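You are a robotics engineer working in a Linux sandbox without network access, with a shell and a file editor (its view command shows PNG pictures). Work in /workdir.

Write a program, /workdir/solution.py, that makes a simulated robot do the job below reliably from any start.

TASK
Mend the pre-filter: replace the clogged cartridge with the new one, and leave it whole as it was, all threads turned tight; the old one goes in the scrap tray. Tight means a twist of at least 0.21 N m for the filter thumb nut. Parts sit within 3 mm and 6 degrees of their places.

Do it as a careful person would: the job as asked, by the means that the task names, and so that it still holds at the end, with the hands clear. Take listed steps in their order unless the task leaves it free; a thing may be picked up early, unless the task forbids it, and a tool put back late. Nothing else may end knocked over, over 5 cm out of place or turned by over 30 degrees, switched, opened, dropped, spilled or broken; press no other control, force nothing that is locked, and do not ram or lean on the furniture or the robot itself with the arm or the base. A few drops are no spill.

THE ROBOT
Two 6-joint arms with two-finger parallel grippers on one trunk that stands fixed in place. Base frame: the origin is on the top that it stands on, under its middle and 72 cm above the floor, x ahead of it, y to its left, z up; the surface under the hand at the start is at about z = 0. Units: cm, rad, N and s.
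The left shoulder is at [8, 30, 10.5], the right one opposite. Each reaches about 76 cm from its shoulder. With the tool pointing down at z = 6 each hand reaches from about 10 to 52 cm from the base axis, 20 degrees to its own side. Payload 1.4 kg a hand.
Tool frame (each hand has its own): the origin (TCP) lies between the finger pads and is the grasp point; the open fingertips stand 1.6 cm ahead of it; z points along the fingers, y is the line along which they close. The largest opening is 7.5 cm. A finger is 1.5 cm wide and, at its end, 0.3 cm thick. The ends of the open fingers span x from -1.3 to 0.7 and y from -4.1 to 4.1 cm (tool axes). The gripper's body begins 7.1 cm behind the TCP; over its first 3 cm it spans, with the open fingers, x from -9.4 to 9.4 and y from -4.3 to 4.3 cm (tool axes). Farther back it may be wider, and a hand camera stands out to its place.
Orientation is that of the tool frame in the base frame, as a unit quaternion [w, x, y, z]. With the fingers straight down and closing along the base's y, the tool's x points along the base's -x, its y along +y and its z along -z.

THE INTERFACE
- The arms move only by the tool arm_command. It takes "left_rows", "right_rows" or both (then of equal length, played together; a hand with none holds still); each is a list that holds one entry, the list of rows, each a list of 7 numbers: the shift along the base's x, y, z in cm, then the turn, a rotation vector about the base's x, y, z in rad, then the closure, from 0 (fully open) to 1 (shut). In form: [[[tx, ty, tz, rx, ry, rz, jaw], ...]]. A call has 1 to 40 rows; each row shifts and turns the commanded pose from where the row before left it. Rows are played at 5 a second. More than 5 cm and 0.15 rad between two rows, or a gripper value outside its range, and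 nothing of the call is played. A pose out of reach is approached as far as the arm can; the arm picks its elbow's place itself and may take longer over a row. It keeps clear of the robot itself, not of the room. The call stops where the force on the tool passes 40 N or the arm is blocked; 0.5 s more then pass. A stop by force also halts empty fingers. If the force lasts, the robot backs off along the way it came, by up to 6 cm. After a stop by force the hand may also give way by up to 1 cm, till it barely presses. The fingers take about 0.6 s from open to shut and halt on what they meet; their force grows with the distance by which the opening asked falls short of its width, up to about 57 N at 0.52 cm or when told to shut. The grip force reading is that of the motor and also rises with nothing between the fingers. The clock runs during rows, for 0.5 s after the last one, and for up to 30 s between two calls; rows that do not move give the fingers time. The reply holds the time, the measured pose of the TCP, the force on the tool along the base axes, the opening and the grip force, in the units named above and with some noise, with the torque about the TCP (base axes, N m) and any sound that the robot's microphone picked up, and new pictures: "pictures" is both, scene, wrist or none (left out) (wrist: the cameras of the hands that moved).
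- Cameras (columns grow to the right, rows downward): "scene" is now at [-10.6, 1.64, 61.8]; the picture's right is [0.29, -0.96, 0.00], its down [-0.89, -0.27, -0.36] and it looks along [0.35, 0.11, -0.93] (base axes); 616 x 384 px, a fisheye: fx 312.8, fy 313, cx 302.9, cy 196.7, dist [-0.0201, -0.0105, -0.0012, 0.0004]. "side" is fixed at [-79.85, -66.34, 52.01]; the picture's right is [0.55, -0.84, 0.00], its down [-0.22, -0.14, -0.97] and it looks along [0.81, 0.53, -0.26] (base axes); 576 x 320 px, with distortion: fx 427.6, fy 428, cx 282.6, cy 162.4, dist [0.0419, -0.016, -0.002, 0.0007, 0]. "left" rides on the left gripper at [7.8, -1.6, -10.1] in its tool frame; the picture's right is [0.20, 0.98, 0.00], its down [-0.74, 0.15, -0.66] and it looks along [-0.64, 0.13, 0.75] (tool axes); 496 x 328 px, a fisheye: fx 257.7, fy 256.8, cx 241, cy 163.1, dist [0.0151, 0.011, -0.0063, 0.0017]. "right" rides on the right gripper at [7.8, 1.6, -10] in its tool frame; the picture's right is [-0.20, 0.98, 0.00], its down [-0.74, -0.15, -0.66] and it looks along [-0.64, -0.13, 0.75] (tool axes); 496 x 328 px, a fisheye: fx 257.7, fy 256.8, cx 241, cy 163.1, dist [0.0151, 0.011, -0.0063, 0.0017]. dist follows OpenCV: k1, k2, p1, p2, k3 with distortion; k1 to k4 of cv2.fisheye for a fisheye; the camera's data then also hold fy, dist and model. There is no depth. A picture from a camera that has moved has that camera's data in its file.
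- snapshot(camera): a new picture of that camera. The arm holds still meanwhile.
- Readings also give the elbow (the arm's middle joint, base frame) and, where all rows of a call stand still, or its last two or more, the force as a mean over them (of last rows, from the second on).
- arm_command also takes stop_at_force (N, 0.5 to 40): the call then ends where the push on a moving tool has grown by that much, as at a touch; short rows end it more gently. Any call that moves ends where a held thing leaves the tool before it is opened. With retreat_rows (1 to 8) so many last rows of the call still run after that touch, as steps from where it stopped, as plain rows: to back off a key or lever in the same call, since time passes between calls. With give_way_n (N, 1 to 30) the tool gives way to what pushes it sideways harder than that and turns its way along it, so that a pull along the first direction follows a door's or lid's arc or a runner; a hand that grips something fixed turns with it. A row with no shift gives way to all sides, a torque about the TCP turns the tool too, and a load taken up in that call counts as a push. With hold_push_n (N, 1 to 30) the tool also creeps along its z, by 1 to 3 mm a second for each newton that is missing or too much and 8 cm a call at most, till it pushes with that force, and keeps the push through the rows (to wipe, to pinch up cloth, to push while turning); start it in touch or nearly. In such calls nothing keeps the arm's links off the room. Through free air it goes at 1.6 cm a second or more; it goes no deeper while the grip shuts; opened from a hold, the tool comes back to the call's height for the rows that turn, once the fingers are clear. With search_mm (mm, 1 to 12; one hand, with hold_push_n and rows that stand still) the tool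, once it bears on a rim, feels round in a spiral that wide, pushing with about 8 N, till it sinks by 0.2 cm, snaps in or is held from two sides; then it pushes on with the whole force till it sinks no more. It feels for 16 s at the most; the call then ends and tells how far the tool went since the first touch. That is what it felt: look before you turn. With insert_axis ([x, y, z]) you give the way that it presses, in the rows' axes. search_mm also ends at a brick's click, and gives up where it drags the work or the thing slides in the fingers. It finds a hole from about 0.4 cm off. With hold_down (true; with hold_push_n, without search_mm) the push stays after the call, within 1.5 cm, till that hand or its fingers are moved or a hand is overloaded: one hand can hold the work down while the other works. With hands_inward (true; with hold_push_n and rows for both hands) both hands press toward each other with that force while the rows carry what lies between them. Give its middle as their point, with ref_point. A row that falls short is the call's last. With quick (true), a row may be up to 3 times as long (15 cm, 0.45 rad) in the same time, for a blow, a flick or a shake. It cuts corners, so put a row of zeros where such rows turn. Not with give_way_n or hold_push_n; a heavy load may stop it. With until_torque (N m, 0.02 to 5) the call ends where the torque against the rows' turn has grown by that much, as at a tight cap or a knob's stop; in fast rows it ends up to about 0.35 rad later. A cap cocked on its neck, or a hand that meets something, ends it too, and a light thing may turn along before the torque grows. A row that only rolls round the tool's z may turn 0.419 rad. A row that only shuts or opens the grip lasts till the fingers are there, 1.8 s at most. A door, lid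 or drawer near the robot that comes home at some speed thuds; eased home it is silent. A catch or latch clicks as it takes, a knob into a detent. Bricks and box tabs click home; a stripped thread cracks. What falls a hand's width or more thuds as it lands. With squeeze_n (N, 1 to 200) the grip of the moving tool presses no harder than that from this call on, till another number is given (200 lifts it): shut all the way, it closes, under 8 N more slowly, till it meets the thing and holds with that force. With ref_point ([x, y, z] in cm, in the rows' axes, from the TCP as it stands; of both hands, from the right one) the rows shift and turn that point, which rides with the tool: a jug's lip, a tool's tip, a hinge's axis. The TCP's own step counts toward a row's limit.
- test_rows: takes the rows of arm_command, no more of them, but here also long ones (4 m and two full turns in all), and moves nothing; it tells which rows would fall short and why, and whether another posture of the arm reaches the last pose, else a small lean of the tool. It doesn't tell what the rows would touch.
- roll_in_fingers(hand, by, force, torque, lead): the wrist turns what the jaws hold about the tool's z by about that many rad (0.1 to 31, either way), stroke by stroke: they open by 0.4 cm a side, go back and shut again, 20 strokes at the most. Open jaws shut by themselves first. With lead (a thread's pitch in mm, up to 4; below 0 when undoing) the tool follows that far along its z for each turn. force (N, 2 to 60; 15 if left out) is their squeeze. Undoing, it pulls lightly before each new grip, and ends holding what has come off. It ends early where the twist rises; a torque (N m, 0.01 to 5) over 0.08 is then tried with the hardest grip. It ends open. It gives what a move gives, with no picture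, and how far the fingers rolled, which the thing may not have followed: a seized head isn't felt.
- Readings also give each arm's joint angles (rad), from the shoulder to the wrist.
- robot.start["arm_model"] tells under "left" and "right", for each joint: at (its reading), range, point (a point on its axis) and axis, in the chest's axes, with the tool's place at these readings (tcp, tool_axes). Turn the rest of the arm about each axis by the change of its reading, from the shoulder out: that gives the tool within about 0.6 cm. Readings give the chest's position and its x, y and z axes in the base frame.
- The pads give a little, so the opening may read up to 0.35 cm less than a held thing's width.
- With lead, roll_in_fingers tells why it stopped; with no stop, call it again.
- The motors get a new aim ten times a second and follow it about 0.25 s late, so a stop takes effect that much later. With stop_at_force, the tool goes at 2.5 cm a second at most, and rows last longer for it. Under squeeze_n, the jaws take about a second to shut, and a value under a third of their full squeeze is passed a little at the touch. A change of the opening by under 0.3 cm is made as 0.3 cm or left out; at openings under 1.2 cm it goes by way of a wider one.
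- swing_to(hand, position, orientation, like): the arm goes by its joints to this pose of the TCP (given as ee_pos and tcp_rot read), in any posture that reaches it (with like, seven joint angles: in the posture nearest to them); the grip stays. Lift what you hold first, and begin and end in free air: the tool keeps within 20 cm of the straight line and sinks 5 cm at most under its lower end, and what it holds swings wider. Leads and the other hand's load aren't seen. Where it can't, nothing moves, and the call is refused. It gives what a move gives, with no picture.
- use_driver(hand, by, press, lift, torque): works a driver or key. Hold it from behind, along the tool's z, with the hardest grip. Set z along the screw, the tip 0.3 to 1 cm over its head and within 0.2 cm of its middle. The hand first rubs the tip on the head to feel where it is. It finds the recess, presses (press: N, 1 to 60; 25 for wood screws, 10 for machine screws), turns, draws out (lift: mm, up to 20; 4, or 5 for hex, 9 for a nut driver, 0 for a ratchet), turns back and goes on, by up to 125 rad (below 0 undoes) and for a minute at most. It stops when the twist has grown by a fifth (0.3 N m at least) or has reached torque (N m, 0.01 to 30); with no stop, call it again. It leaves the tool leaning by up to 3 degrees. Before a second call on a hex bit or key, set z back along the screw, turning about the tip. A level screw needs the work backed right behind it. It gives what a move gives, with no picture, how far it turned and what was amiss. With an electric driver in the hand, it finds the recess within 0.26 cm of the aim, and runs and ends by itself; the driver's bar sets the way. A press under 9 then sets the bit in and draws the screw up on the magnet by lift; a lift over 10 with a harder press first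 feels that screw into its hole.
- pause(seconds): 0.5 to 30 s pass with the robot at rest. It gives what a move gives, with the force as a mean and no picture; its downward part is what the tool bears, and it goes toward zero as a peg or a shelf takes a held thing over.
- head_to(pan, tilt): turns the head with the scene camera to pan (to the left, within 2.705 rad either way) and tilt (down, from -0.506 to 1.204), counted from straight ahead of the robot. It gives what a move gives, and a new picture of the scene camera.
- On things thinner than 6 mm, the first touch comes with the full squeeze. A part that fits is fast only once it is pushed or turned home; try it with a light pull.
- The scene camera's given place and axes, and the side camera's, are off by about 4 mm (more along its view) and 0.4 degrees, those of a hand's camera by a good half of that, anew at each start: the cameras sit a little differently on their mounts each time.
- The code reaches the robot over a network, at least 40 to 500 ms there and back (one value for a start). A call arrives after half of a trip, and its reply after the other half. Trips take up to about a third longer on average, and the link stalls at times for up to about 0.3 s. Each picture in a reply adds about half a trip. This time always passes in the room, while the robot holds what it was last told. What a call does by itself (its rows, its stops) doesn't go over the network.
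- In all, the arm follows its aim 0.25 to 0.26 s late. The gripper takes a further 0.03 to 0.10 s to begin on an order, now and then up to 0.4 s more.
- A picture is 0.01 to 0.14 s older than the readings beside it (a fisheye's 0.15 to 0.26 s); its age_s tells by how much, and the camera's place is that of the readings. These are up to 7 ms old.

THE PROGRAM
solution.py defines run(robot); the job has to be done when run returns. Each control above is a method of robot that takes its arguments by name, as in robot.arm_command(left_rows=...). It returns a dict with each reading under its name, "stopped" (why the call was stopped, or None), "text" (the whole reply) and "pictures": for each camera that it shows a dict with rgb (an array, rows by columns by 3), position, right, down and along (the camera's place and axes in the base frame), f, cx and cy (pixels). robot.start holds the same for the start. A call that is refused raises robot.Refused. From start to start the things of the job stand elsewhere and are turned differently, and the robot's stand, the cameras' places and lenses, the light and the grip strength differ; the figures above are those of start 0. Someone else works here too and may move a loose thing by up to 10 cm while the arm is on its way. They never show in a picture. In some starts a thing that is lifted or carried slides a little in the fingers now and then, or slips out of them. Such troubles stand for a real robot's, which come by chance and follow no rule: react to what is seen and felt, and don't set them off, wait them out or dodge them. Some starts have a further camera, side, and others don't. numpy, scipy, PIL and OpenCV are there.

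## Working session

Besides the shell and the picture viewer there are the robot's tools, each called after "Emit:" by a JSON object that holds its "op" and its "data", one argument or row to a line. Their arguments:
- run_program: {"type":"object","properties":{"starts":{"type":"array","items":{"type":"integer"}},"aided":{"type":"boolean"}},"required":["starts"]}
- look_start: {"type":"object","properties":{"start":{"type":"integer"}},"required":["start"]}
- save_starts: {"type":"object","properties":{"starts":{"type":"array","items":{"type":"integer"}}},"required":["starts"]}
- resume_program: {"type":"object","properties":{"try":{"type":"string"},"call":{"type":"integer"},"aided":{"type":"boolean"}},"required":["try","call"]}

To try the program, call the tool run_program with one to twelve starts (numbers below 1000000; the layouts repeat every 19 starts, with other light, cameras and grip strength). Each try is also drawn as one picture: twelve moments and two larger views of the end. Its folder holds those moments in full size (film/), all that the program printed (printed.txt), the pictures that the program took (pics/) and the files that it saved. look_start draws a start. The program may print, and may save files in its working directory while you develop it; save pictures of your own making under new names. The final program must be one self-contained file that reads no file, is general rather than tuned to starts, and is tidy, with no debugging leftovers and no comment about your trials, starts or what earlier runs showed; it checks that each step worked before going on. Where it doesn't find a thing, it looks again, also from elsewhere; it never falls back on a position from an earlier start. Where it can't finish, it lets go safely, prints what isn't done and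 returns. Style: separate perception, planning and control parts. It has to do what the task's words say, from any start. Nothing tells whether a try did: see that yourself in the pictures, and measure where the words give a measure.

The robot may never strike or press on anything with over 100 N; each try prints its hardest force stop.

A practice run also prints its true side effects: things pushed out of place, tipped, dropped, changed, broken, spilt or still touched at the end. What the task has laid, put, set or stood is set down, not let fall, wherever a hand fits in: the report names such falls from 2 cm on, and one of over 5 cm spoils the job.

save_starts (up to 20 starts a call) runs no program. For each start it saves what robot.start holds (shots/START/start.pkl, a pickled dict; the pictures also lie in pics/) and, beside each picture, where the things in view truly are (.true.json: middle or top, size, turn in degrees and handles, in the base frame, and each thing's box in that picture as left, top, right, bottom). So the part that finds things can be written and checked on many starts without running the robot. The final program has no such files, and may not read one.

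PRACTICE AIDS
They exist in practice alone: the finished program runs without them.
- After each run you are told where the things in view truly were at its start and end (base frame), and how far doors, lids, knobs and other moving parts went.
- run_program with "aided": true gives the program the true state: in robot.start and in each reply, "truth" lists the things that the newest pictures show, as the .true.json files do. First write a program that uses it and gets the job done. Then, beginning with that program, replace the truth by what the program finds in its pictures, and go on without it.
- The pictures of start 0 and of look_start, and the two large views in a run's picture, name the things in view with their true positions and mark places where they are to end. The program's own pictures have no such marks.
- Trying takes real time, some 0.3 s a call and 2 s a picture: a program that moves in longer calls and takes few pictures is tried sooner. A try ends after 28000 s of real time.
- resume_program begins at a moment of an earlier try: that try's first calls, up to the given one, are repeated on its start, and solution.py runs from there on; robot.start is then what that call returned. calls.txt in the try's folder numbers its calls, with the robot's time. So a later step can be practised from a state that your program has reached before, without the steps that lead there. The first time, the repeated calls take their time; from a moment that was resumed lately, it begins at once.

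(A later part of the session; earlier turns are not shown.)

```bash
cd /workdir; cat src/25_parts.py src/35_see.py src/50_plan.py; cat dev/tail.py dev/build.py dev/show.sh
```

```text
# =============================================================================
# The things of the job
# =============================================================================

ROD_TOP = 13.1
FINGER_REACH = 1.6             # the fingertips stand this far beyond the TCP


@dataclass(frozen=True)
class Part:
    """A part of the stack; its frame stands in the middle of its underside."""
    name: str
    drum: Drum
    height: float
    seat: float                # height of its underside in the whole filter
    gate: float                # height at which it can catch on the way down
    grip: float                # height of the TCP above its underside
    width: float               # as the fingers read it
    opening: float
    pitch: float               # least lean of the tool that holds it
    tint: tuple                # range of blue over red on its top
    clarity: float = 0.55      # least share of its outline that shows
    squeeze: float = 30.0
    scatter: tuple = (0.16, 0.12)      # of its hole, across and along the line of the grip
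    rim: Rim = None

    @property
    def shape(self):
        return (self.rim or self.drum,)

    @property
    def hang(self):
        """How far below the TCP it reaches at the most, after a slide in the fingers."""
        return self.height + FINGER_REACH

    @property
    def top_ring(self):
        """Points on its top face."""
        radius = (self.rim.radius + self.rim.bore) / 2 if self.rim else 0.65 * self.drum.radius
        return ring(radius) + self.height * UP


CARTRIDGE = Drum(1.79, 0.0, 6.0, ANY, lid=True)
CAP = Part("cap", Drum(0.865, 0.0, 1.34, BLUE), 1.7, 12.4, ROD_TOP,
           2.05, 1.7, 4.0, 0.0, (2.0, 99))
NUT = Part("thumb nut", Drum(1.42, 0.1, 1.0, BRASS), 1.2, 11.1, ROD_TOP,
           2.0, 2.85, 4.6, 0.0, (0, 0.9))
COVER = Part("cover", Drum(2.85, 0.62, 1.51, BLUE), 1.5, 9.6, 12.46,
             2.55, 5.6, 7.5, 0.0, (1.9, 99))
BARREL = Part("barrel", Drum(2.8, 0.0, 7.2, solid=False), 7.2, 3.0, 3.5,
              6.2, 5.4, 7.5, 0.25, (0.8, 2.4), 0.45, 50.0, (0.24, 0.14), Rim(2.8, 2.5, 7.2))
SEAL = Part("seal", Drum(1.9, 0.0, 1.05, DARK), 1.1, 9.0, ROD_TOP,
            2.05, 3.6, 6.0, 0.0, (1.1, 3.2), squeeze=16.0)
OLD = Part("clogged cartridge", CARTRIDGE, 6.0, 3.0, ROD_TOP,
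           5.2, 3.35, 6.0, 0.25, (0, 1.25), 0.4)
NEW = Part("new cartridge", CARTRIDGE, 6.0, 3.0, ROD_TOP,
           4.8, 3.35, 6.0, 0.2, (1.25, 3.2), 0.45)

LOOSE_NUT = replace(NUT, seat=11.7)    # where its thread begins
THREAD_PITCH = 0.1
FULL_THREAD = 2 * np.pi * (LOOSE_NUT.seat - NUT.seat) / THREAD_PITCH
COVER_MIDDLE = 10.5
ROD = Drum(0.3, 3.0, ROD_TOP - 0.1, ANY)
BLOCK = Plate(9.63, 7.3, 2.87, GREY)
SCRAP_TRAY = Plate(11.9, 11.9, 2.45, GREY)
SCRAP_FLOOR = 0.4
FILTER_BULK = (Drum(6.5, 0.0, 3.0), Drum(3.0, 0.0, CAP.seat + CAP.height))
ARM_FOOT = Drum(5.5, 0.0, 14.0)
BLUE_TRAY_WIDTH = 10.0
BLUE_FLOOR = 0.5


def filter_shape(stack):
    """The filter's base with these parts on its rod."""
    pieces = [BLOCK]
    for part in stack:
        drum = part.drum.raised(part.seat)
        if part is BARREL:
            pieces.append(replace(drum, solid=COVER in stack))
        elif part.seat >= COVER.seat or (COVER not in stack
                                         and (part is SEAL or BARREL not in stack)):
            pieces.append(drum)
    if not stack:
        pieces.append(ROD)
    return tuple(pieces)


# =============================================================================
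# Perception: the things, from the hand camera
# =============================================================================
# Each function searches within `radius` of a guess and gives None if it fails.

NEAR, FAR = 2.5, 12.0
STANDING = np.array([0.5, 0.5, 0.12, 0.005, 0.005, 0.1])
ANY_WAY = np.array([1.0, 1.0, 1.0, 0.04, 0.04, 0.15])


def half_turn(radius):
    """Turns to try for an oblong: only a thing that was moved may have turned."""
    return np.arange(12) * np.pi / 12 if radius > 2 * NEAR else (0.0,)


def see_landmark(picture, stack, guess, radius):
    """Fit of the whole filter about its cover, for a camera whose pose is unsure."""
    shape = tuple(piece.raised(-COVER_MIDDLE) for piece in filter_shape(stack))
    top = best_fit(picture, shape[1:], guess.moved(COVER_MIDDLE * UP), radius, ANY_WAY)
    fit = best_of(picture.fit(shape, top.pose.nudged(np.r_[np.zeros(5), turn]), ANY_WAY, reach=7)
                  for turn in half_turn(radius))
    return fit if fit.support > 0.6 and fit.count > 60 else None


def see_filter(picture, stack, guess, radius, blockers=()):
    fit = best_fit(picture, filter_shape(stack), guess, radius, STANDING, blockers,
                   half_turn(radius))
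    if fit.support > 0.5 and fit.count > 40:
        return upright(fit.pose.outer(ROD_TOP * UP) * FLAT, fit.pose.yaw)
    return None


def see_part(picture, part, guess, radius, unsure=0.15):
    """A standing part, whose height is known to within `unsure`."""
    def accept(pose):
        colour = picture.colour(pose.outer(part.top_ring))
        return colour is not None and part.tint[0] < tint(colour) < part.tint[1]

    spread = np.array([0.5, 0.5, unsure if radius <= NEAR else 0.5, 0.01, 0.01, 0.0])
    fit = best_fit(picture, part.shape, guess, radius, spread, accept=accept)
    return Pose(fit.pose.at) if fit.support > part.clarity and fit.count > 15 else None


def see_scrap_tray(picture, guess, radius, blockers=()):
    spread = np.array([1.0, 1.0, 0.8, 0.02, 0.02, 0.15])
    fit = best_fit(picture, (SCRAP_TRAY,), guess, radius + 3, spread, blockers, half_turn(FAR)[:6])
    return upright(fit.pose.at, fit.pose.yaw) if fit.support > 0.45 and fit.count > 30 else None


def see_held(picture, part, guess, unsure):
    """A part in the fingers; its frame has its y along the line of the grip."""
    fit = picture.fit(part.shape, guess, np.array([0.3, 0.08, unsure, 0.01, 0.02, 0.0]))
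    return fit.pose if fit.support > 0.6 * part.clarity else None

# =============================================================================
# Planning
# =============================================================================

SAFE_HEIGHT = 15.0             # nothing that the arm passes over is taller
NEAREST_VIEW = 16.0            # nearer to its foot the arm cannot hold the hand high
PARKED = 1.2                   # bearing of an idle arm, away from the other one
TRUNK_ROOM = 10.0
JOINT_MARGIN = 0.05
TURNS = (0.0, 0.45, -0.45, 0.8, -0.8, 1.2, -1.2, 1.6, -1.6)
EASINGS = ((0.3, 0), (-0.3, 0), (0, 0.25), (0, -0.25), (0.55, 0), (-0.55, 0))
PITCHES = (0.0, 0.1, 0.2, 0.25, 0.35, 0.45, 0.55, 0.65, 0.75, 0.85)

# Views of the filter that set the joints' errors apart: height, turn, pitch, aside.
CALIBRATION_VIEWS = (
    (20.0, 0.0, 0.25, (-1, 0)), (19.0, 0.7, 0.2, (-1, -3)), (18.5, -0.7, 0.2, (-1, 3)),
    (17.5, 0.0, 0.45, (0, 0)), (17.0, 0.0, 0.1, (-3, -4.5)), (17.0, 0.8, 0.0, (-3, -2)),
    (17.0, 1.6, 0.0, (-2.5, 0)), (17.0, 0.0, 0.1, (-3, 4.5)), (17.0, -0.8, 0.0, (-3, 2)),
    (17.0, -1.6, 0.0, (-2.5, 0)), (16.8, 0.0, 0.0, (-4, 0)))


def choose_arm(arms, base, trays):
    """The arm that has the filter nearest, if the trays are within its reach."""
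    def cost(arm):
        farthest = max(arm.model.range(tray) for tray in trays)
        return arm.model.range(base) + 2 * max(0.0, farthest - 62)
    return min(arms, key=cost)


def eased(count):
    """Shares of a way, one for each row, that end gently."""
    return np.r_[np.arange(1, count), count - 0.35, count - 0.1, count] / count


def straight(start, goal, step=2.5, turn=0.12):
    length = norm(goal.at - start.at)
    count = int(max(1, np.ceil(length / step),
                    np.ceil(norm(rotvec(goal.axes @ start.axes.T)) / turn)))
    shares = eased(count) if length / count > 0.6 else np.arange(1, count + 1) / count
    return [start.toward(goal, share) for share in shares]


def arc(model, start, goal):
    """A way round the arm's foot, along which the hand keeps facing outward."""
    def polar(pose):
        bearing, yaw = model.bearing(pose.at), tool_yaw(pose.axes)
        place = np.array([bearing, model.range(pose.at), pose.at[2], wrap(yaw - bearing)])
        return place, Pose(np.zeros(3), rot(-yaw * UP) @ pose.axes)

    (first, first_lean), (last, last_lean) = polar(start), polar(goal)
    swing, stretch, rise, roll = np.abs(last - first)
    length = np.hypot(swing * max(first[1], last[1]), np.hypot(stretch, rise))
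    angle = max(swing, roll, abs(last[0] + last[3] - first[0] - first[3]))
    angle += norm(rotvec(last_lean.axes @ first_lean.axes.T))
    way = []
    for share in eased(int(max(1, np.ceil(length / 3.2), np.ceil(angle / 0.12)))):
        bearing, reach, height, turn = first + share * (last - first)
        way.append(Pose(model.foot + reach * heading(bearing) + height * UP,
                        rot((bearing + turn) * UP) @ first_lean.toward(last_lean, share).axes))
    return way


def within_reach(model, pose, near, most=0.6):
    """The pose, leaning outward as far as the joints need; and its angles."""
    hinge = np.cross(heading(model.bearing(pose.at)), UP)
    for lean in np.arange(0, most + 0.01, 0.04):
        leaning = Pose(pose.at, rot(lean * hinge) @ pose.axes)
        angles, margin = model.solve(leaning, near)
        if margin > JOINT_MARGIN:
            break
    return leaning, angles


def seed_angles(model, point):
    """Joint angles from which the inverse kinematics finds the usual posture."""
    return np.r_[model.rest[0] + model.hinges[0, 2] * model.bearing(point), model.rest[1:]]


def reachable(model, poses):
    return all(model.solve(pose, seed_angles(model, pose.at))[1] > JOINT_MARGIN
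               for pose in poses)


def raised_to(model, pose, height):
    raised = pose.moved(max(0.0, height - pose.at[2]) * UP)
    return within_reach(model, raised, seed_angles(model, pose.at))[0]


def swing(model, table, start, goal):
    """An arc, drawn in toward the arm's foot as far as large things ask."""
    def drawn_in(pose, reach):
        return pose.moved(min(0.0, reach - model.range(pose.at)) * heading(model.bearing(pose.at)))

    def room(pose):
        load = min(pose.at[2], SAFE_HEIGHT) - table.rise(pose.at + ring(3.0)).max()
        return min(3, table.headroom(pose) // 1, load // 1)

    ways = [arc(model, start, goal)]
    for reach in (27, 24, 21, 18):
        corners = start, drawn_in(start, reach), drawn_in(goal, reach), goal
        ways.append([pose for a, b in zip(corners, corners[1:]) if norm(b.at - a.at) > 0
                     for pose in arc(model, a, b)] or ways[0])
    return max(ways, key=lambda way: min(map(room, way)))


def route(model, table, start, goal, height):
    """Up, round at that height or more, and down."""
    first, last = raised_to(model, start, height), raised_to(model, goal, height)
    way = straight(start, first) if first.at[2] > start.at[2] + 0.3 else []
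    near = seed_angles(model, start.at)
    for pose in swing(model, table, way[-1] if way else start, last):
        pose, near = within_reach(model, pose, near)
        way.append(pose)
    return way + straight(last, goal)


def roll(point, first, last, rise=0.0, pace=0.38):
    """A turn of the upright tool about a point, from one yaw to another."""
    shares = np.cumsum(np.r_[0.4, np.ones(int(abs(last - first) / pace)), 0.5, 0.1])
    return [Pose(point + share * rise * UP, tool_axes(first + share * (last - first)))
            for share in shares / shares[-1]]


def vantage(model, point, height, turn, pitch, aside):
    """A tool pose at that height, aimed at a point that lies `aside` of its axis, or None."""
    bearing = model.bearing(point)
    for lean in np.arange(pitch, 0.9, 0.05):
        axes = rot(lean * np.cross(heading(bearing), UP)) @ tool_axes(bearing + turn)
        aim = point - axes[:, :2] @ aside
        at = aim + axes[:, 2] * (height - aim[2]) / axes[2, 2]
        pose = Pose(at + max(0.0, NEAREST_VIEW - model.range(at)) * heading(bearing), axes)
        if reachable(model, [pose]):
            x, y, z = pose.inner(point * FLAT + min(point[2], BLOCK.top) * UP) - model.mount.at
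            return pose if -x > 0.2 * z and abs(y) < 0.7 * z else None
    return None


def lookouts(model, point):
    """Points to aim at in search of a thing that has left its place."""
    axes = rot(model.bearing(point) * UP)
    return [point * FLAT + axes @ offset
            for offset in ((0, 0, 0), (-6, 0, 0), (0, 8, 0), (0, -8, 0), (7, 0, 0))]


def parking(model, bearing):
    return Pose(model.foot + 22 * heading(bearing) + 20 * UP, tool_axes(bearing, 0.35))


def choose_spot(model, table, part, base, taken):
    """Bare table for a part, handy for the arm and clear of the other things."""
    bearings, reaches = np.meshgrid(np.arange(-2.0, 2.0, 0.04), np.arange(18.0, 40.0))
    bearings, reaches = bearings.ravel(), reaches.ravel()
    outward = heading(bearings)
    spots = model.foot + reaches[:, None] * outward
    gaps = [table.clearance(spots) - part.opening / 2 - 1.5,
            norm((spots - base) * FLAT, axis=1) - 14.5,
            norm(spots + 5 * outward, axis=1) - TRUNK_ROOM]
    for other, pose in taken.items():
        gaps.append(norm((spots - pose.at) * FLAT, axis=1)
                    - (10.0 if max(part.height, other.height) > 3 else 8.0))
    room = np.min(gaps, 0)
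    beyond = np.max([table.rise(spots + 11.5 * heading(bearings + turn))
                     for turn in (-0.45, 0, 0.45)], 0)
    cost = (0.4 * np.abs(bearings - model.bearing(base)) + ((reaches - 25) / 8) ** 2
            + 0.25 * np.maximum(2 - room, 0) + 10 * np.maximum(-room, 0)
            + 0.1 * beyond + 0.1 * np.maximum(8 - spots[:, 0], 0))
    if room[cost.argmin()] < -1.5:
        raise Trouble(f"there is no room on the table for the {part.name}")
    return spots[cost.argmin()]


def crowding(table, things, pose, opening):
    """How far the hand at a pose reaches into the room of (drum, place) things and the map."""
    fingers = [Fingers(opening, np.zeros(3)).corners(FINGER_TIP + FINGER_ROOT, side)
               for side in (-1, 1)]
    hand = pose.outer(np.vstack([HAND_UNDERSIDE, *fingers]))
    gaps = [[table.headroom(pose)]]
    for drum, place in things:
        gaps.append(np.maximum(norm((hand - place) * FLAT, axis=1) - drum.radius,
                               hand[:, 2] - drum.top))
    return max(0.0, 2.0 - np.concatenate(gaps).min())


def legs(depth, stride):
    """Depths on the way down to `depth`, at most `stride` apart."""
    return np.linspace(0, depth, 1 + int(np.ceil(abs(depth) / stride)))[1:]


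def next_probe(misses, yaw, scatter):
    """Where a hole most likely is, off the aim, after it was missed at these offsets."""
    places, play = grid(0.66, 0.03), 0.09
    local = places @ rot(yaw * UP) / (*scatter, 1)
    odds = (1 + (local ** 2).sum(1) / 6) ** -4
    for miss in misses:
        odds *= 1 - 0.85 * np.exp(-(norm(places - miss * FLAT, axis=1) / play) ** 4)
    caught = norm(places[:, None] - places, axis=-1) < play + 0.01
    return places[(caught @ odds).argmax()]


# ------------------------------------------------------------------ development only
import pickle as _pk, os as _os, traceback as _tb, time as _time, json as _json
np.set_printoptions(linewidth=220, suppress=True, precision=2)
_run = run
_TN = {'cap': 'rod cap', 'thumb nut': 'filter thumb nut', 'cover': 'filter cover', 'barrel': 'filter barrel', 'seal': 'cartridge seal',
       'clogged cartridge': 'clogged cartridge', 'new cartridge': 'new cartridge', 'base': 'water filter base', 'scrap': 'scrap tray'}
class _Log:
    """Logs every call; first replays an old log up to the moment of a resume."""
    def __init__(s, robot, old=None):
        s.robot = robot; s.Refused = robot.Refused if robot else RuntimeError; s.old = old or []; s.log = [s.old[0] if old else robot.start]; s.start = s.log[0]; s.t = 0; s.truth = {}; s.note(s.start)
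    def note(s, r):
        s.t = r.get('time', s.t)
        for x in r.get('truth') or []:
            if 'centre' in x: s.truth[x['name']] = x
    def __getattr__(s, name):
        def call(**kw):
            n = len(s.log)
            if n < len(s.old):
                r = s.old[n]
                if r['call'][0] != name: print('!! replay mismatch', n, name, r['call'][0])
            elif s.robot is None: raise SystemExit
            else:
                try: r = getattr(s.robot, name)(**kw)
                except s.robot.Refused as e: r = {'refused': str(e), 'text': 'refused ' + str(e)}
                r['call'] = (name, kw)
            s.log.append(r); s.note(r)
            x = [l for l in r['text'].split('\n') if not l.startswith(('left_', 'right_', 'chest', 'head pan', 'time')) and 'joints allow' not in l and l.strip()]
            if name == 'test_rows': x = [l[:150] for l in x if 'would fall short' in r['text']][:2]
            if x or r.get('stopped'): print(f'      #{n} t={s.t} {name}', r.get('stopped') or '', *x)
            if 'refused' in r: raise s.Refused(r['refused'])
            return r
        return call
_S = {}
def _true(name):
    x = _S['R'].truth.get(_TN[name])
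    return None if x is None else np.array([*x['centre'][:2], x['foot_top_z'][0]])
def _fmt(v):
    if isinstance(v, Part): return v.name
    if isinstance(v, Pose): return f'{v.at}'
    if isinstance(v, Fit): return f'{v.pose.at} s{v.support:.2f} n{v.count}'
    if isinstance(v, (float, np.floating)): return f'{v:.2f}'
    if isinstance(v, (tuple, list)): return '(' + ' '.join(_fmt(x) for x in v[:4]) + ')'
    if isinstance(v, (Picture, dict)) or callable(v): return ''
    return str(v)
def _rel(job, name, at):
    a, b = _true(name), _true('base')
    if a is None or b is None or job.base is None: return ''
    return f" vs truth(rel) {(at - job.base.at - (a - b)) * 10} mm tilt {_S['R'].truth[_TN[name]]['tilt']}"
def _wrap(cls, name, after=None, before=False):
    f = getattr(cls, name) if cls else globals()[name]
    def g(*a, **k):
        R = _S['R']; args = ' '.join(_fmt(x) for x in (a[1:] if cls else a))
        if before: print(f'== #{len(R.log)} t={R.t} {name} {args}')
        r = f(*a, **k)
        if after: print(f'   #{len(R.log) - 1} t={R.t} {name} {args} -> {_fmt(r)} {after(r, *a, **k)}')
        return r
    setattr(cls, name, g) if cls else globals().__setitem__(name, g)
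for _n in ('survey', 'calibrate', 'stow', 'unscrew', 'take_off_nut', 'discard', 'mount', 'screw_down', 'check', 'leave', 'recover'):
    if hasattr(Job, _n): _wrap(Job, _n, before=True)
_wrap(Job, 'survey', lambda r, j: f"{j.arm.side} base {j.base.at} {np.degrees(j.base.yaw):.0f} true {_true('base')} new {j.loose[NEW].at} {_true('new cartridge')} scrap {j.scrap_tray.at} {_true('scrap')}")
_wrap(Job, 'calibrate', lambda r, j: f"err {j.model.errors[:3]} {np.degrees(j.model.errors[3:])} mount {j.model.mount.at - j.model.drawn_mount.at} s{j.model.mount_support:.2f} wood {j.arm.wood}")

_cal = ArmModel.calibrate
def _cal2(s, v, *a):
    r = _cal(s, v, *a); print(f'      calib {len(v)} {r[0]} misfit {r[1] * 10:.2f} mm'); return r
ArmModel.calibrate = _cal2
_bf = best_fit
def best_fit(picture, shape, guess, radius, *a, **k):
    f = _bf(picture, shape, guess, radius, *a, **k)
    if picture.rgb.shape[1] < 600 and len(shape) and (radius > NEAR or not hasattr(shape[0], 'radius') or len(shape) == 1): print(f"      #{len(_S['R'].log) - 1} fit r{radius} d {f.pose.at - guess.at} s{f.support:.2f} n{f.count}")
    return f
_wrap(Job, 'locate_filter', lambda r, j: f"{j.base.at} true {_true('base')}")
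_wrap(Job, 'locate_part', lambda r, j, p: f"{j.loose[p].at}" + _rel(j, p.name, j.loose[p].at))
_wrap(Job, 'locate_scrap_tray', lambda r, j: f"{j.scrap_tray.at}" + _rel(j, 'scrap', j.scrap_tray.at))
_wrap(Job, 'measure_grasp', lambda r, j, *a: f"{j.grasp.at} w {j.arm.width}" + _rel(j, j.held.name, j.held_pose.at))
_wrap(Job, 'grip_axes', lambda r, j, p, s, t: f"pitch {np.arccos(-r[2, 2]):.2f} turn {wrap(tool_yaw(r) - j.model.bearing(s.at)):.2f}".replace('\n', '')) if 0 else None
_ga = Job.grip_axes
def _ga2(j, p, s, t):
    r = _ga(j, p, s, t); print(f"   grip {p.name} pitch {np.arccos(-r[2, 2]):.2f} turn {wrap(tool_yaw(r) - j.model.bearing(s.at)):.2f} from {s.at} to {t.at}"); return r
Job.grip_axes = _ga2
_wrap(Job, 'pick', lambda r, j, *a: f"{j.grasp.at} w {j.arm.width}")
_wrap(Job, 'release', lambda r, j: f"{[p.name[:3] for p in j.stack]} {list(j.loose.values())[-1].at if j.loose else ''}")
_wrap(Job, 'recover', lambda r, j: f"{[p.name[:3] for p in j.stack]} { {k.name[:3]: v.at for k, v in j.loose.items()} }")
_wrap(Job, 'slide_down', lambda r, j: f"rest {(j.held_pose.at[2] - j.held.seat) * 10:.1f} off {(j.held_pose.at - j.base.at)[:2] * 10}")
_pe = Arm.peck
def _pe2(a, top, d):
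    _pe(a, top, d); j = _S['job']; Y = rot(tool_yaw(top.axes) * UP)
    print(f"      #{len(_S['R'].log) - 1} peck level {j.level * 10:.1f} off {((j.held_pose.at - j.base.at) @ Y)[:2] * 10} drift {((a.pose.at - top.at) @ Y)[:2] * 10} F {a.reply[a.side + '_contact_force']} w {a.width}")
Arm.peck = _pe2
_ti = Trouble.__init__
def _ti2(s, *a): _ti(s, *a); print(f"!! #{len(_S['R'].log) - 1} t={_S['R'].t} TROUBLE", *a)
Trouble.__init__ = _ti2
_sh = see_held
def see_held(picture, part, guess, unsure):
    f = picture.fit(part.shape, guess, np.array([0.3, 0.08, unsure, 0.01, 0.02, 0.0]))
    print(f"      held fit d {guess.inner(f.pose.at) * 10} turn {np.degrees(rotvec(guess.axes.T @ f.pose.axes))} s{f.support:.2f} n{f.count}")
    return _sh(picture, part, guess, unsure)
_wrap(Job, 'reach_nut', lambda r, j, *a: '')
_wrap(Job, 'tighten', lambda r, j, *a: ' '.join(str(int(100 * x.get(j.arm.side + '_ft_torque', [0] * 3)[2])) for x in _S['R'].log[-24:]))
_wrap(Arm, 'settle', lambda r, a, g, *x, **k: f"err {(a.pose.at - g.at) * 10}")
_wrap(Arm, 'feel', lambda r, a, g, *x, **k: f"moved {(a.pose.at - g.at) * 10} F {a.reply[a.side + '_contact_force']} w {a.width}")
_wrap(Arm, 'trim', lambda r, a, g: f"err {(a.pose.at - g.at) * 10} F {a.push} bias {a.bias * 1000}")
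_wrap(Arm, 'shut', lambda r, a, *x: f"w {a.width}")
_st = Arm.stroke
def _st2(a, *x, **k):
    _st(a, *x, **k); print(f"      #{len(_S['R'].log) - 1} stroke t={_S['R'].t} {a.pose.at} w {a.width} T {a.twist} undone {_S['job'].undone:.1f}")
Job_init = Job.__init__
def _init(j, r): Job_init(j, r); _S['job'] = j
Job.__init__ = _init
Arm.stroke = _st2
def run(robot, old=None):
    if robot and robot.start['time'] > 0.5:
        old = _pk.load(open(open('/workdir/dev/resume.txt').read().strip() + '/log.pkl', 'rb'))
        old = old[:1 + min(i for i, r in enumerate(old) if r.get('text') == robot.start['text'])]
    R = _S['R'] = _Log(robot, old)
    try: _run(R)
    except Exception: _tb.print_exc(file=__import__('sys').stdout)
    finally:
        print('calls', len(R.log), 'time', R.t)
        if robot: _pk.dump(R.log, open('log.pkl', 'wb'))
import glob,sys
s=''.join(open(f).read() for f in sorted(glob.glob('/workdir/src/*.py')))
open('/workdir/dev/sol.py','w').write(s)
if len(sys.argv)>1:
    tail='' if sys.argv[1]=='final' else open(f'/workdir/dev/{sys.argv[1]}.py').read()
    open('/workdir/solution.py','w').write(s+tail)
#!/bin/bash
# show.sh run start from to [width]
awk -v a=$3 -v b=$4 '{if(match($0,/#[0-9]+/)){n=substr($0,RSTART+1,RLENGTH-1)+0} if(n>=a&&n<=b)print}' /workdir/runs/$1_start$2/printed.txt | sed 's/; the commanded pose.*//; s/^ *//; s/ -> None//' | cut -c1-${5:-170}
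```

```bash
cd /workdir; cat src/20_shapes.py src/30_map.py
```

```text
# =============================================================================
# Perception: outlines of the things
# =============================================================================

# Colours are scaled so that the table's wood is (1, 1, 1).  A cue is the mix
# of red, green and blue that is higher inside an outline than outside it.
BLUE = (-1.0, 0.0, 0.5)
GREY = (-1.0, 0.0, 1.0)
GLASS = (-2.5, 0.5, 1.5)
DARK = (-0.8, -0.2, 0.0)
BRASS = (0.0, 0.0, -0.7)
ANY = (0.0, 0.0, 0.0)

# One finger's corners as (tool x, outward from its pad, tool z).
FINGER_TIP = [(-2.6, 0, -1.2), (-0.675, 0, 1.5), (0.57, 0, 1.54),
              (0.74, 0.2, 1.39), (0.68, 0.71, -1.2)]
FINGER_ROOT = [(0.7, 2.5, -4.9), (0.7, 2.7, -7.1), (0.7, 0, -7.1)]
FINGER_BACK = [(-6.5, 0, -6.7)]
HAND_UNDERSIDE = [(x, y, -7.1) for x in (-9.4, -4.7, 0, 4.7, 9.4) for y in (-4.3, 0, 4.3)]
HAND_BODY = [(-6, -7, -5), (-6, 7, -5), (4, 7, -8), (4, -7, -8)]


def edge_rows(points, along, outward, cue):
    """Outline points, each with its tangent, its outer side and its cue."""
    columns = np.broadcast_arrays(points, along, outward, np.array(cue))
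    return np.stack(columns, 1)


def spacing(eye):
    return 0.012 * norm(eye)


def line_edges(start, end, outward, cue, step):
    start, end = np.array(start, float), np.array(end, float)
    count = max(2, round(norm(end - start) / step))
    shares = (np.arange(count)[:, None] + 0.5) / count
    return edge_rows(start + shares * (end - start), unit(end - start),
                     np.array(outward, float), cue)


def ring_edges(radius, height, cue, step):
    count = max(16, round(2 * np.pi * radius / step))
    out = heading(np.arange(count) * 2 * np.pi / count)
    return edge_rows(radius * out + height * UP, np.cross(UP, out), out, cue)


@dataclass(frozen=True)
class Drum:
    """A cylinder round the z axis."""
    radius: float
    bottom: float
    top: float
    cue: tuple = None          # None: it only hides other edges
    lid: bool = False          # its top differs in colour from its side
    solid: bool = True

    def raised(self, height):
        return replace(self, bottom=self.bottom + height, top=self.top + height)

    def edges(self, eye):
        if self.cue is None:
            return np.zeros((0, 4, 3))
        step = spacing(eye - self.top * UP)
        upper = ring_edges(self.radius, self.top, self.cue, step)
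        lower = ring_edges(self.radius, self.bottom, self.cue, step)
        near = upper[:, 2] @ eye > self.radius
        rows = [upper[~near], lower[near]]
        if self.lid:
            rows.append(ring_edges(self.radius, self.top, ANY, step)[near])
        reach = norm(eye[:2])
        if reach > self.radius and self.top - self.bottom > 1.0:
            middle = np.arctan2(eye[1], eye[0])
            half = np.arccos(self.radius / reach)
            for out in heading(np.array([middle - half, middle + half])):
                rows.append(line_edges(self.radius * out + self.bottom * UP,
                                       self.radius * out + self.top * UP,
                                       out, self.cue, 2.5 * step))
        return np.concatenate(rows)

    def hides(self, eye, points, margin=0.12):
        ray = points - eye
        a = (ray[:, :2] ** 2).sum(1) + 1e-12
        b = ray[:, :2] @ eye[:2]
        gap = b * b - a * (eye[:2] @ eye[:2] - (self.radius + margin) ** 2)
        root = np.sqrt(np.maximum(gap, 0))
        fall = np.minimum(ray[:, 2], -1e-9)
        enter = np.maximum((-b - root) / a, (self.top - eye[2]) / fall)
        leave = np.minimum((-b + root) / a, (self.bottom - eye[2]) / fall)
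        return self.solid & (gap > 0) & (enter < np.minimum(leave, 0.995))


@dataclass(frozen=True)
class Rim:
    """The top of a clear tube's wall, which is all of the tube that shows."""
    radius: float
    bore: float
    top: float

    def edges(self, eye):
        step = spacing(eye - self.top * UP)
        inner = ring_edges(self.bore, self.top, GLASS, step)
        inner[:, 2] *= -1
        return np.concatenate([ring_edges(self.radius, self.top, GLASS, step), inner])

    def hides(self, eye, points):
        return np.zeros(len(points), bool)


@dataclass(frozen=True)
class Plate:
    """A level rectangle."""
    length: float
    width: float
    top: float
    cue: tuple

    def raised(self, height):
        return replace(self, top=self.top + height)

    def edges(self, eye):
        signs = np.array([(1, 1, 1), (-1, 1, 1), (-1, -1, 1), (1, -1, 1)])
        corners = signs * (self.length / 2, self.width / 2, self.top)
        return np.concatenate([
            line_edges(a, b, unit((a + b) * FLAT), self.cue, 1.5 * spacing(eye))
            for a, b in zip(corners, np.roll(corners, -1, 0))])

    def hides(self, eye, points):
        return np.zeros(len(points), bool)


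@dataclass(frozen=True)
class Fingers:
    """The two fingertips, in the tool's axes, seen from the point `origin`."""
    opening: float
    origin: np.ndarray

    def corners(self, outline, side):
        return (np.array(outline) + (0, self.opening / 2, 0)) * (1, side, 1) - self.origin

    def edges(self, eye):
        rows = []
        for side in (-1, 1):
            corners = self.corners(FINGER_TIP, side)
            for a, b in zip(corners, corners[1:]):
                outward = side * unit(np.cross(b - a, a - eye))
                rows.append(line_edges(a, b, outward, DARK, 0.2))
        return np.concatenate(rows)

    def hides(self, eye, points):
        return np.zeros(len(points), bool)


def outline(shape, pose, eye, blockers=()):
    """The edges of a shape that show from `eye`, in the shape's own frame.

    A shape is a tuple of pieces; blockers are (shape, pose) pairs before it.
    """
    found = []
    for piece in shape:
        rows = piece.edges(pose.inner(eye))
        others = [(tuple(p for p in shape if p is not piece), pose), *blockers]
        for pieces, place in others:
            for other in pieces:
                points = place.inner(pose.outer(rows[:, 0]))
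                rows = rows[~other.hides(place.inner(eye), points)]
        found.append(rows)
    return np.concatenate(found)


# =============================================================================
# Perception: fitting outlines to pictures
# =============================================================================

EDGE_STRENGTH = 0.045          # colour change per pixel that is half an edge
EDGE_NOISE = 0.7               # px


class Fit(NamedTuple):
    pose: Pose
    information: np.ndarray    # of a nudge of the pose, from the edges alone
    support: float             # share of the visible outline that was found
    count: int                 # outline points in view


class Picture:
    """A fisheye picture with the pose of its camera."""

    def __init__(self, data, pose, wood=1.0):
        self.rgb = (data["rgb"] / wood).astype(np.float32)
        self.pose = pose
        self.focal = np.array([data["f"], data.get("fy", data["f"])])
        self.centre = np.array([data["cx"], data["cy"]])
        self.lens = np.r_[np.array(data["dist"], float)[3::-1], 1.0]
        self.clear = np.zeros(self.rgb.shape[:2], np.uint8)
        self.clear[3:-3, 3:-3] = 1

    def project(self, points):
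        local = self.pose.inner(points)
        angle = np.arctan2(norm(local[..., :2], axis=-1), local[..., 2])
        bent = angle * np.polyval(self.lens, angle ** 2)
        return unit(local[..., :2]) * bent[..., None] * self.focal + self.centre

    def read(self, image, pixels):
        """The nearest pixels of an image of this picture's size."""
        rows, columns = self.clear.shape
        index = np.clip(np.round(pixels), 0, (columns - 1, rows - 1)).astype(int)
        return image[index[..., 1], index[..., 0]]

    def shows(self, pixels):
        return self.read(self.clear, pixels) > 0

    def colour(self, points):
        """Median colour at those of the points that are in view, or None."""
        pixels = self.project(points)
        pixels = pixels[self.shows(pixels)]
        return np.median(self.read(self.rgb, pixels), 0) if len(pixels) else None

    def hide(self, corners, margin=2):
        """Leave out the polygon with these corners in space."""
        shares = np.linspace(0, 1, 4, endpoint=False)[None, :, None]
        sides = np.roll(corners, -1, 0) - corners
        border = (corners[:, None] + shares * sides[:, None]).reshape(-1, 3)
        polygon = [np.round(self.project(border)).astype(np.int32)]
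        cv2.fillPoly(self.clear, polygon, 0)
        cv2.polylines(self.clear, polygon, True, 0, 2 * margin + 1)

    def trace(self, rows, pose):
        """Pixels and outward normals of outline points."""
        points = pose.outer(rows[:, 0])
        pixels = self.project(points)
        along, outward = (self.project(points + 0.01 * rows[:, k] @ pose.axes.T) - pixels
                          for k in (1, 2))
        normals = unit(along[:, ::-1] * (1, -1))
        return pixels, normals * np.sign((normals * outward).sum(1))[:, None]

    @staticmethod
    def response(slopes, cues):
        """Edge strength from the colour's outward slopes."""
        return np.where(cues.any(-1), -(slopes * cues).sum(-1),
                        0.5 * norm(slopes * (1.0, 0.8, 0.8), axis=-1))

    def find_edges(self, pixels, normals, cues, reach):
        """Distance along each normal to the best edge, and its weight."""
        steps = np.arange(-reach - 2, reach + 2.01, 0.5)
        line = pixels[:, None] + steps[:, None] * normals[:, None]
        across = (normals[:, ::-1] * (1, -1))[:, None]
        profile = np.mean([cv2.remap(self.rgb, (line + k * across).astype(np.float32), None,
                                     cv2.INTER_CUBIC, borderMode=cv2.BORDER_REPLICATE)
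                           for k in (-1, 0, 1)], 0)
        slopes = 2 * ndimage.gaussian_filter1d(profile, 1.5, axis=1, order=1)
        strength = self.response(slopes, cues[:, None])
        before, here, after = strength[:, 3:-5], strength[:, 4:-4], strength[:, 5:-3]
        steps = steps[4:-4]
        peaks = (here >= before) & (here > after) & (here > 0)
        merit = peaks * np.sqrt(np.abs(here)) * np.exp(-0.7 * (steps / reach) ** 2)
        best = np.arange(len(pixels)), merit.argmax(1)
        a, b, c = before[best], here[best], after[best]
        offset = steps[best[1]] + 0.25 * (a - c) / np.minimum(a - 2 * b + c, -1e-9) * peaks[best]
        return offset, peaks[best] * b ** 4 / (b ** 4 + EDGE_STRENGTH ** 4)

    def fit(self, shape, guess, spread, blockers=(), reach=5.0):
        """Refine a pose; `spread` is how far each part of a nudge may go."""
        prior = np.diag(1 / np.maximum(spread, 1e-4) ** 2)
        step = np.zeros(6)
        for reach in np.maximum(reach * np.array([1, 0.7, 0.5, 0.3, 0.2]).round(1), 2).round():
            pose = guess.nudged(step)
            rows = outline(shape, pose, self.pose.at, blockers)
            rows = rows[self.shows(self.project(pose.outer(rows[:, 0])))]
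            if len(rows) < 8:
                return Fit(guess, np.zeros((6, 6)), 0.0, len(rows))
            pixels, normals = self.trace(rows, pose)
            offset, weight = self.find_edges(pixels, normals, rows[:, 3], reach)
            slope = np.stack([
                ((self.project(pose.nudged(1e-3 * e).outer(rows[:, 0])) - pixels) * normals).sum(1)
                for e in np.eye(6)], 1) / 1e-3
            change = np.zeros(6)
            for scale in (reach, reach / 2, reach / 3, reach / 3):
                miss = offset - slope @ change
                trust = weight / (1 + (miss / scale) ** 2) ** 2 / EDGE_NOISE ** 2
                information = slope.T @ (trust[:, None] * slope)
                change = np.linalg.solve(information + prior,
                                         slope.T @ (trust * offset) - prior @ step)
            step = step + change
        support = np.mean(weight * np.exp(-(offset - slope @ change) ** 2 / 2))
        return Fit(guess.nudged(step), information, support, len(rows))

    def scan(self, shape, guess, shifts, blockers=()):
        """How well the outline matches the picture at each shift of a pose."""
        rows = outline(shape, guess, self.pose.at, blockers)
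        rows = rows[::1 + len(rows) // 70]
        if not len(rows):
            return np.zeros(len(shifts))
        normals = self.trace(rows, guess)[1]
        pixels = self.project(guess.outer(rows[:, 0]) + shifts[:, None])
        smooth = cv2.GaussianBlur(self.rgb, (0, 0), 1.3)
        slopes = sum(self.read(cv2.Sobel(smooth, -1, 1 - k, k, scale=1 / 8), pixels)
                     * normals[:, k, None] for k in (0, 1))
        strength = np.maximum(self.response(slopes, rows[:, 3]), 0)
        shown = self.shows(pixels)
        merit = shown * strength / (strength + EDGE_STRENGTH)
        return merit.sum(1) / np.maximum(shown.sum(1), 0.6 * len(rows))


# =============================================================================
# Perception: the table, from the head camera
# =============================================================================

def tint(rgb):
    return rgb[..., 2] / (rgb[..., 0] + 1e-3)


def is_wood(rgb):
    logs = np.log(np.maximum(rgb, 1e-3))
    return ((np.abs(logs[..., 2] - logs[..., 0]) < 0.27)
            & (np.abs(logs[..., 1] - logs[..., 0]) < 0.13) & (rgb[..., 0] > 0.4))


def is_tray_blue(rgb):
    return ((tint(rgb) > 2.1) & (rgb[..., 2] > 0.7)
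            & (np.abs(rgb[..., 1] - 0.57 * rgb[..., 2]) < 0.1 * rgb[..., 2]))


def best_of(fits):
    return max(filter(None, fits), key=lambda fit: fit.support * fit.count, default=None)


def best_fit(picture, shape, guess, radius, spread, blockers=(), turns=(0.0,), accept=None):
    """The best match of a standing shape within `radius` of a guess."""
    step = spacing(picture.pose.at - guess.outer(max(piece.top for piece in shape) * UP))
    shifts, starts = grid(radius, 0.8 * step), []
    for turn in turns:
        pose = guess.nudged(np.r_[np.zeros(5), turn])
        merit = picture.scan(shape, pose, shifts, blockers)
        for _ in range(3):
            best = merit.argmax()
            starts.append((merit[best], pose.moved(shifts[best])))
            merit[norm(shifts - shifts[best], axis=1) < 4 * step] = 0
    starts.sort(key=lambda start: -start[0])
    fits = [picture.fit(shape, pose, spread, blockers, reach=4) for _, pose in starts[:4]]
    fits = [fit for fit in fits if accept is None or accept(fit.pose)]
    return max(fits, key=lambda fit: fit.support * min(1, fit.count / 40),
               default=Fit(guess, np.zeros((6, 6)), 0.0, 0))


class TableMap:
    """Which cells of the table are bare wood, and what stands on the others."""

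    CELL = 0.5
    CORNER = np.array([-15.0, -70.0, 0.0])
    LARGE = 9.0                # a thing of this radius may be tall, like the leaflet
    STEEPEST = 2.2             # it is taken to rise so fast from its near edge
    SPREAD = np.array([0.5, 0.5, 0.2, 0.004, 0.004, 0.15])

    def __init__(self):
        index = np.stack(np.meshgrid(np.arange(140), np.arange(280), [0], indexing="ij"), -1)
        self.cells = self.CORNER + self.CELL * index[:, :, 0]
        self.wood, self.blue, self.large = np.zeros((3, *self.cells.shape[:2]), bool)
        self.tone = None
        self.picture = None

    def add(self, data, limbs):
        """Take in a picture; limbs are (point, radius) balls that hide the table."""
        if self.tone is None:
            front = grid(14, 1) * (1, 2.5, 1) + (17, 0, 0)
            self.tone = Picture(data, camera_reading(data)).colour(front)
        picture = Picture(data, camera_reading(data), self.tone)
        for point, radius in limbs:
            size = picture.focal[0] * radius / norm(point - picture.pose.at)
            cv2.circle(picture.clear, picture.project(point).astype(int), int(size), 0, -1)
        pixels = picture.project(self.cells)
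        colours = picture.read(cv2.GaussianBlur(picture.rgb, (0, 0), 1.0), pixels)
        self.wood = is_wood(colours) | (self.wood & ~picture.shows(pixels))
        self.blue |= is_tray_blue(colours)
        taken = ~ndimage.binary_opening(self.wood, np.ones((7, 7)))
        deep = self._depth(taken) > self.LARGE
        self.large = taken & (self._depth(~deep) < 1.45 * self.LARGE)
        self.picture = picture

    def _depth(self, layer):
        """How far inside the marked region each cell lies."""
        return ndimage.distance_transform_edt(layer) * self.CELL

    def read(self, layer, points):
        index = np.round((points - self.CORNER) / self.CELL).astype(int)[..., :2]
        index = np.clip(index, 0, np.array(layer.shape) - 1)
        return layer[index[..., 0], index[..., 1]]

    def clearance(self, points):
        """Distance to the nearest cell that is not bare wood."""
        taken = ndimage.binary_opening(~self.wood, np.ones((2, 2)))
        return self.read(self._depth(~taken), points)

    def rise(self, points):
        """How tall a large thing may be at these places."""
        inward = unit((self.picture.pose.at - points) * FLAT)
        lines = points[:, None] + np.arange(13)[:, None] * inward[:, None]
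        return self.STEEPEST * self.read(self.large, lines).cumprod(1).sum(1)

    def headroom(self, pose):
        """Height of the hand at a pose over the large things."""
        body = pose.outer(HAND_UNDERSIDE)
        return (body[:, 2] - self.rise(body)).min()

    def wood_near(self, point, radius):
        return self.cells[self.wood & (norm((self.cells - point) * FLAT, axis=-1) < radius)]

    def _islands(self):
        """Middles of the things that have mostly wood around them."""
        taken = ndimage.gaussian_filter((~self.wood).astype(float), 3 / self.CELL)
        peaks = (taken == ndimage.maximum_filter(taken, 9)) & (taken > 0.4)
        return [point for point in self.cells[peaks] if self._stands_free(point)]

    def _stands_free(self, point, share=0.35):
        return self.read(self.wood, point + ring(10)).mean() > share

    def _find(self, shape, radius, turns, probe, tints, taken=()):
        def accept(pose):
            colour = self.picture.colour(pose.outer(probe))
            return (colour is not None and tints[0] < tint(colour) < tints[1]
                    and self._stands_free(pose.at)
                    and all(norm(pose.at - point) > 9 for point in taken))

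        fits = [best_fit(self.picture, shape, Pose(point), radius, self.SPREAD,
                         turns=turns, accept=accept) for point in self._islands()]
        return best_of(fit for fit in fits if fit.support > 0.45 and fit.count > 9)

    def find_filter(self, stack):
        return self._find(filter_shape(stack), 7, np.arange(12) * np.pi / 12,
                          ring(2.3) + NUT.seat * UP, COVER.tint)

    def find_scrap_tray(self, taken):
        return self._find((SCRAP_TRAY,), 4, np.arange(8) * np.pi / 16,
                          grid(4, 1), (0.9, 2.1), taken)

    def find_blue_tray(self, base):
        """The middle of the largest blue patch off the filter and the trunk, or None."""
        eye, cover = self.picture.pose.at, base + COVER_MIDDLE * UP
        behind_cover = eye + (cover - eye) * eye[2] / (eye[2] - cover[2])
        blue = (self.blue & (self.cells[..., 0] > 5) & (norm(self.cells - base, axis=-1) > 8)
                & (norm(self.cells - behind_cover, axis=-1) > 5.5))
        share = ndimage.uniform_filter(blue.astype(float), int(BLUE_TRAY_WIDTH / self.CELL))
        for index in np.argsort(-share, axis=None)[:np.count_nonzero(share > 0.2)]:
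            point = self.cells.reshape(-1, 3)[index]
            if self._stands_free(point, 0.5):
                return self.cells[blue & (norm(self.cells - point, axis=-1) < 8)].mean(0)
        return None
```

```bash
cd /workdir; cat src/40_model.py; cat dev/rp.py dev/dry.py
```

```text
# =============================================================================
# Perception: where the arm truly is
# =============================================================================

JOINTS = [0, 1, 3, 4, 5, 6]    # the third of the seven readings is no joint
LEAST_BEND = 0.45              # of the elbow; a straighter arm cannot follow a line
BACKLASH = np.array([2.8, 0.6, 0.6, 1.7, 2.0, 3.5]) * 1e-3


class Sighting(NamedTuple):
    """An upright landmark as the hand camera saw it."""
    angles: np.ndarray
    pose: Pose                 # in the camera's frame
    scale: np.ndarray          # turns a miss of its place and its lean into standard errors
    height: float              # its true height


class ArmModel:
    """Kinematics as read, and as corrected by the hand camera.

    The errors are a shift of the TCP in the resting posture, a turn of the whole
    arm, and an offset for each joint after the first.
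    """

    USUAL = np.r_[0, 0, 0.1, np.radians([0, -1.0, 0, 0.6, 0.15, 0, 0, 0])]
    SPREAD = np.r_[0.15, 0.15, 0.15, np.radians([0.25, 0.3, 0.6, 0.4, 0.5, 3.5, 2.5, 3.5])]
    MOUNT_SPREAD = np.array([0.25] * 3 + [0.004] * 3)
    VIEW_NOISE = np.array([0.04] * 3 + [0.002] * 2)

    def __init__(self, start, side):
        model, chest = start["arm_model"][side], np.array(start["chest position"])
        self.side = side
        self.rest = np.array(model["at"])[JOINTS]
        self.limits = np.array(model["range"])[JOINTS]
        self.limits[2, 0] = LEAST_BEND
        self.pivots = np.array(model["point"])[JOINTS] + chest
        self.hinges = unit(np.array(model["axis"])[JOINTS])
        self.tool = Pose(np.array(model["tcp"]) + chest,
                         Rotation.from_matrix(np.array(model["tool_axes"]).T).as_matrix())
        self.foot = self.pivots[0] * FLAT
        self.drawn_mount = tool_reading(start, side).inverse().then(
            camera_reading(start["pictures"][side]))
        self.mount, self.mount_support = self.drawn_mount, 0.0
        self.assume(self.USUAL)

    def chain(self, angles):
        """The tool's pose, and each joint's place and axis, as they read."""
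        link, places, axes = Pose(np.zeros(3)), [], []
        for pivot, hinge, angle in zip(self.pivots, self.hinges, angles - self.rest):
            places.append(link.outer(pivot))
            axes.append(link.axes @ hinge)
            turn = rot(hinge * angle)
            link = link.then(Pose(pivot - turn @ pivot, turn))
        return link.then(self.tool), np.array(places), np.array(axes)

    def as_read(self, angles):
        return self.chain(angles)[0]

    def assume(self, errors):
        turn = rot(errors[3:6])
        self.errors, self.offsets = errors, np.r_[0, errors[6:]]
        resting = turn @ self.as_read(self.rest + self.offsets).at
        self.footing = Pose(self.tool.at + errors[:3] - resting, turn)

    def pose(self, angles):
        """The tool's true pose."""
        return self.footing.then(self.as_read(angles + self.offsets))

    def solve(self, pose, near):
        """Joint angles for a true pose, and their margin to the joints' stops."""
        goal, angles = self.footing.inverse().then(pose), near + self.offsets
        for _ in range(60):
            tool, places, axes = self.chain(angles)
            miss = np.r_[goal.at - tool.at, 20 * rotvec(goal.axes @ tool.axes.T)]
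            if norm(miss) < 1e-3:
                break
            slope = np.vstack([np.cross(axes, tool.at - places).T, 20 * axes.T])
            step = np.linalg.solve(slope.T @ slope + 0.5 * np.eye(6), slope.T @ miss)
            angles = angles + step * min(1, 0.4 / np.abs(step).max())
        angles = angles - self.offsets
        margin = np.minimum(angles - self.limits[:, 0], self.limits[:, 1] - angles).min()
        return angles, min(margin, 1 - 20 * norm(miss))

    def clipped(self, angles):
        """The angles, kept off the joints' stops."""
        return np.clip(angles, self.limits[:, 0] + 0.02, self.limits[:, 1] - 0.02)

    def angles_of(self, reply):
        """Joint readings, refined by the finer reading of the tool's pose."""
        angles = np.array(reply[self.side + "_joint angles"])[JOINTS]
        tool, places, axes = self.chain(angles)
        read = tool_reading(reply, self.side)
        slope = np.vstack([np.cross(axes, tool.at - places).T / 0.006,
                           axes.T / 0.0009, np.eye(6) / 0.0006])
        miss = np.r_[(read.at - tool.at) / 0.006,
                     rotvec(read.axes @ tool.axes.T) / 0.0009, np.zeros(6)]
        return angles + np.linalg.lstsq(slope, miss, rcond=None)[0]

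    def limbs(self, angles):
        """Balls, as (point, radius), that cover the arm and its hand."""
        tool, places, _ = self.chain(angles)
        balls = [(a + share * (b - a), 5.0) for a, b in zip(places, places[1:])
                 for share in np.linspace(0, 1, 2 + int(norm(b - a) / 3))]
        hand = [((5, 0, -10), 7.0), ((-4, 0, -9), 7.5), ((0, 0, -3), 6.5)]
        return balls + [(tool.outer(point), radius) for point, radius in hand]

    def bearing(self, point):
        return np.arctan2(*(point - self.foot)[1::-1])

    def range(self, point):
        return norm((point - self.foot)[..., :2], axis=-1)

    def fit_mount(self, data, opening, wood):
        """Take the camera's place on the hand from the fingertips in its picture."""
        drawn = self.drawn_mount
        picture = Picture(data, Pose(np.zeros(3), drawn.axes), wood)
        fit = picture.fit((Fingers(opening, drawn.at),), Pose(np.zeros(3)),
                          self.MOUNT_SPREAD, reach=12)
        if fit.support > self.mount_support:
            self.mount = Pose(drawn.at).then(fit.pose.inverse()).then(picture.pose)
            self.mount_support = fit.support

    def sighting(self, angles, picture, fit, height):
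        turn = np.kron(np.eye(2), fit.pose.axes)[:5, :5]
        scatter = np.linalg.inv(fit.information + 1e-2 * np.eye(6))[:5, :5]
        scatter = turn @ scatter @ turn.T + np.diag(self.VIEW_NOISE ** 2)
        return Sighting(angles, picture.pose.inverse().then(fit.pose),
                        np.linalg.inv(2 * np.linalg.cholesky(scatter)), height)

    def _miss(self, seen, landmark):
        pose = self.pose(seen.angles).then(self.mount).then(seen.pose)
        return np.r_[np.r_[landmark, seen.height] - pose.at, np.cross(pose.axes[:, 2], UP)[:2]]

    def calibrate(self, sightings, landmark):
        """Fit the errors to sightings of a landmark; gives its place and the misfit.

        The place that it was known to have counts only as long as it fits in.
        """
        def damped(misses, limit):
            return misses / (1 + misses @ misses / limit ** 2) ** 0.4

        def residuals(values):
            self.assume(values[2:])
            return np.concatenate([
                (self.errors - self.USUAL) / self.SPREAD,
                damped((values[:2] - landmark[:2]) / 0.6, 2),
                *(damped(seen.scale @ self._miss(seen, values[:2]), 5) for seen in sightings)])

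        seen = self.pose(sightings[-1].angles).then(self.mount).then(sightings[-1].pose)
        values = least_squares(residuals, np.r_[seen.at[:2], self.errors],
                               x_scale=np.r_[1, 1, self.SPREAD], ftol=1e-4, max_nfev=15).x
        self.assume(values[2:])
        misses = [norm(self._miss(seen, values[:2])[:3]) for seen in sightings]
        return np.r_[values[:2], 0], np.mean(misses)
"""Replay a log with the solution that made it; hook(S) may wrap things."""
import pickle,sys,io,contextlib,importlib.util,numpy as np
def replay(run,st,hook=None,upto=None,show=False):
    spec=importlib.util.spec_from_file_location('S',f'/workdir/dev/data/sol_{run}.py'); S=importlib.util.module_from_spec(spec); spec.loader.exec_module(S)
    L=pickle.load(open(f'/workdir/runs/{run}_start{st}/log.pkl','rb'))
    if hook: hook(S)
    out=io.StringIO()
    with contextlib.redirect_stdout(out):
        try: S.run(None,old=L[:upto])
        except SystemExit: pass
    if 'mismatch' in out.getvalue(): print('MISMATCH')
    if 'Traceback' in out.getvalue(): print(out.getvalue()[-1500:])
    return S,L
def idx(S): return len(S._S['R'].log)-1
import pickle,sys,io,contextlib,importlib.util
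spec=importlib.util.spec_from_file_location('S','/workdir/solution.py'); S=importlib.util.module_from_spec(spec); spec.loader.exec_module(S)
L=pickle.load(open(f'/workdir/runs/{sys.argv[1]}/log.pkl','rb'))
try: S.run(None,old=L)
except SystemExit: pass
```

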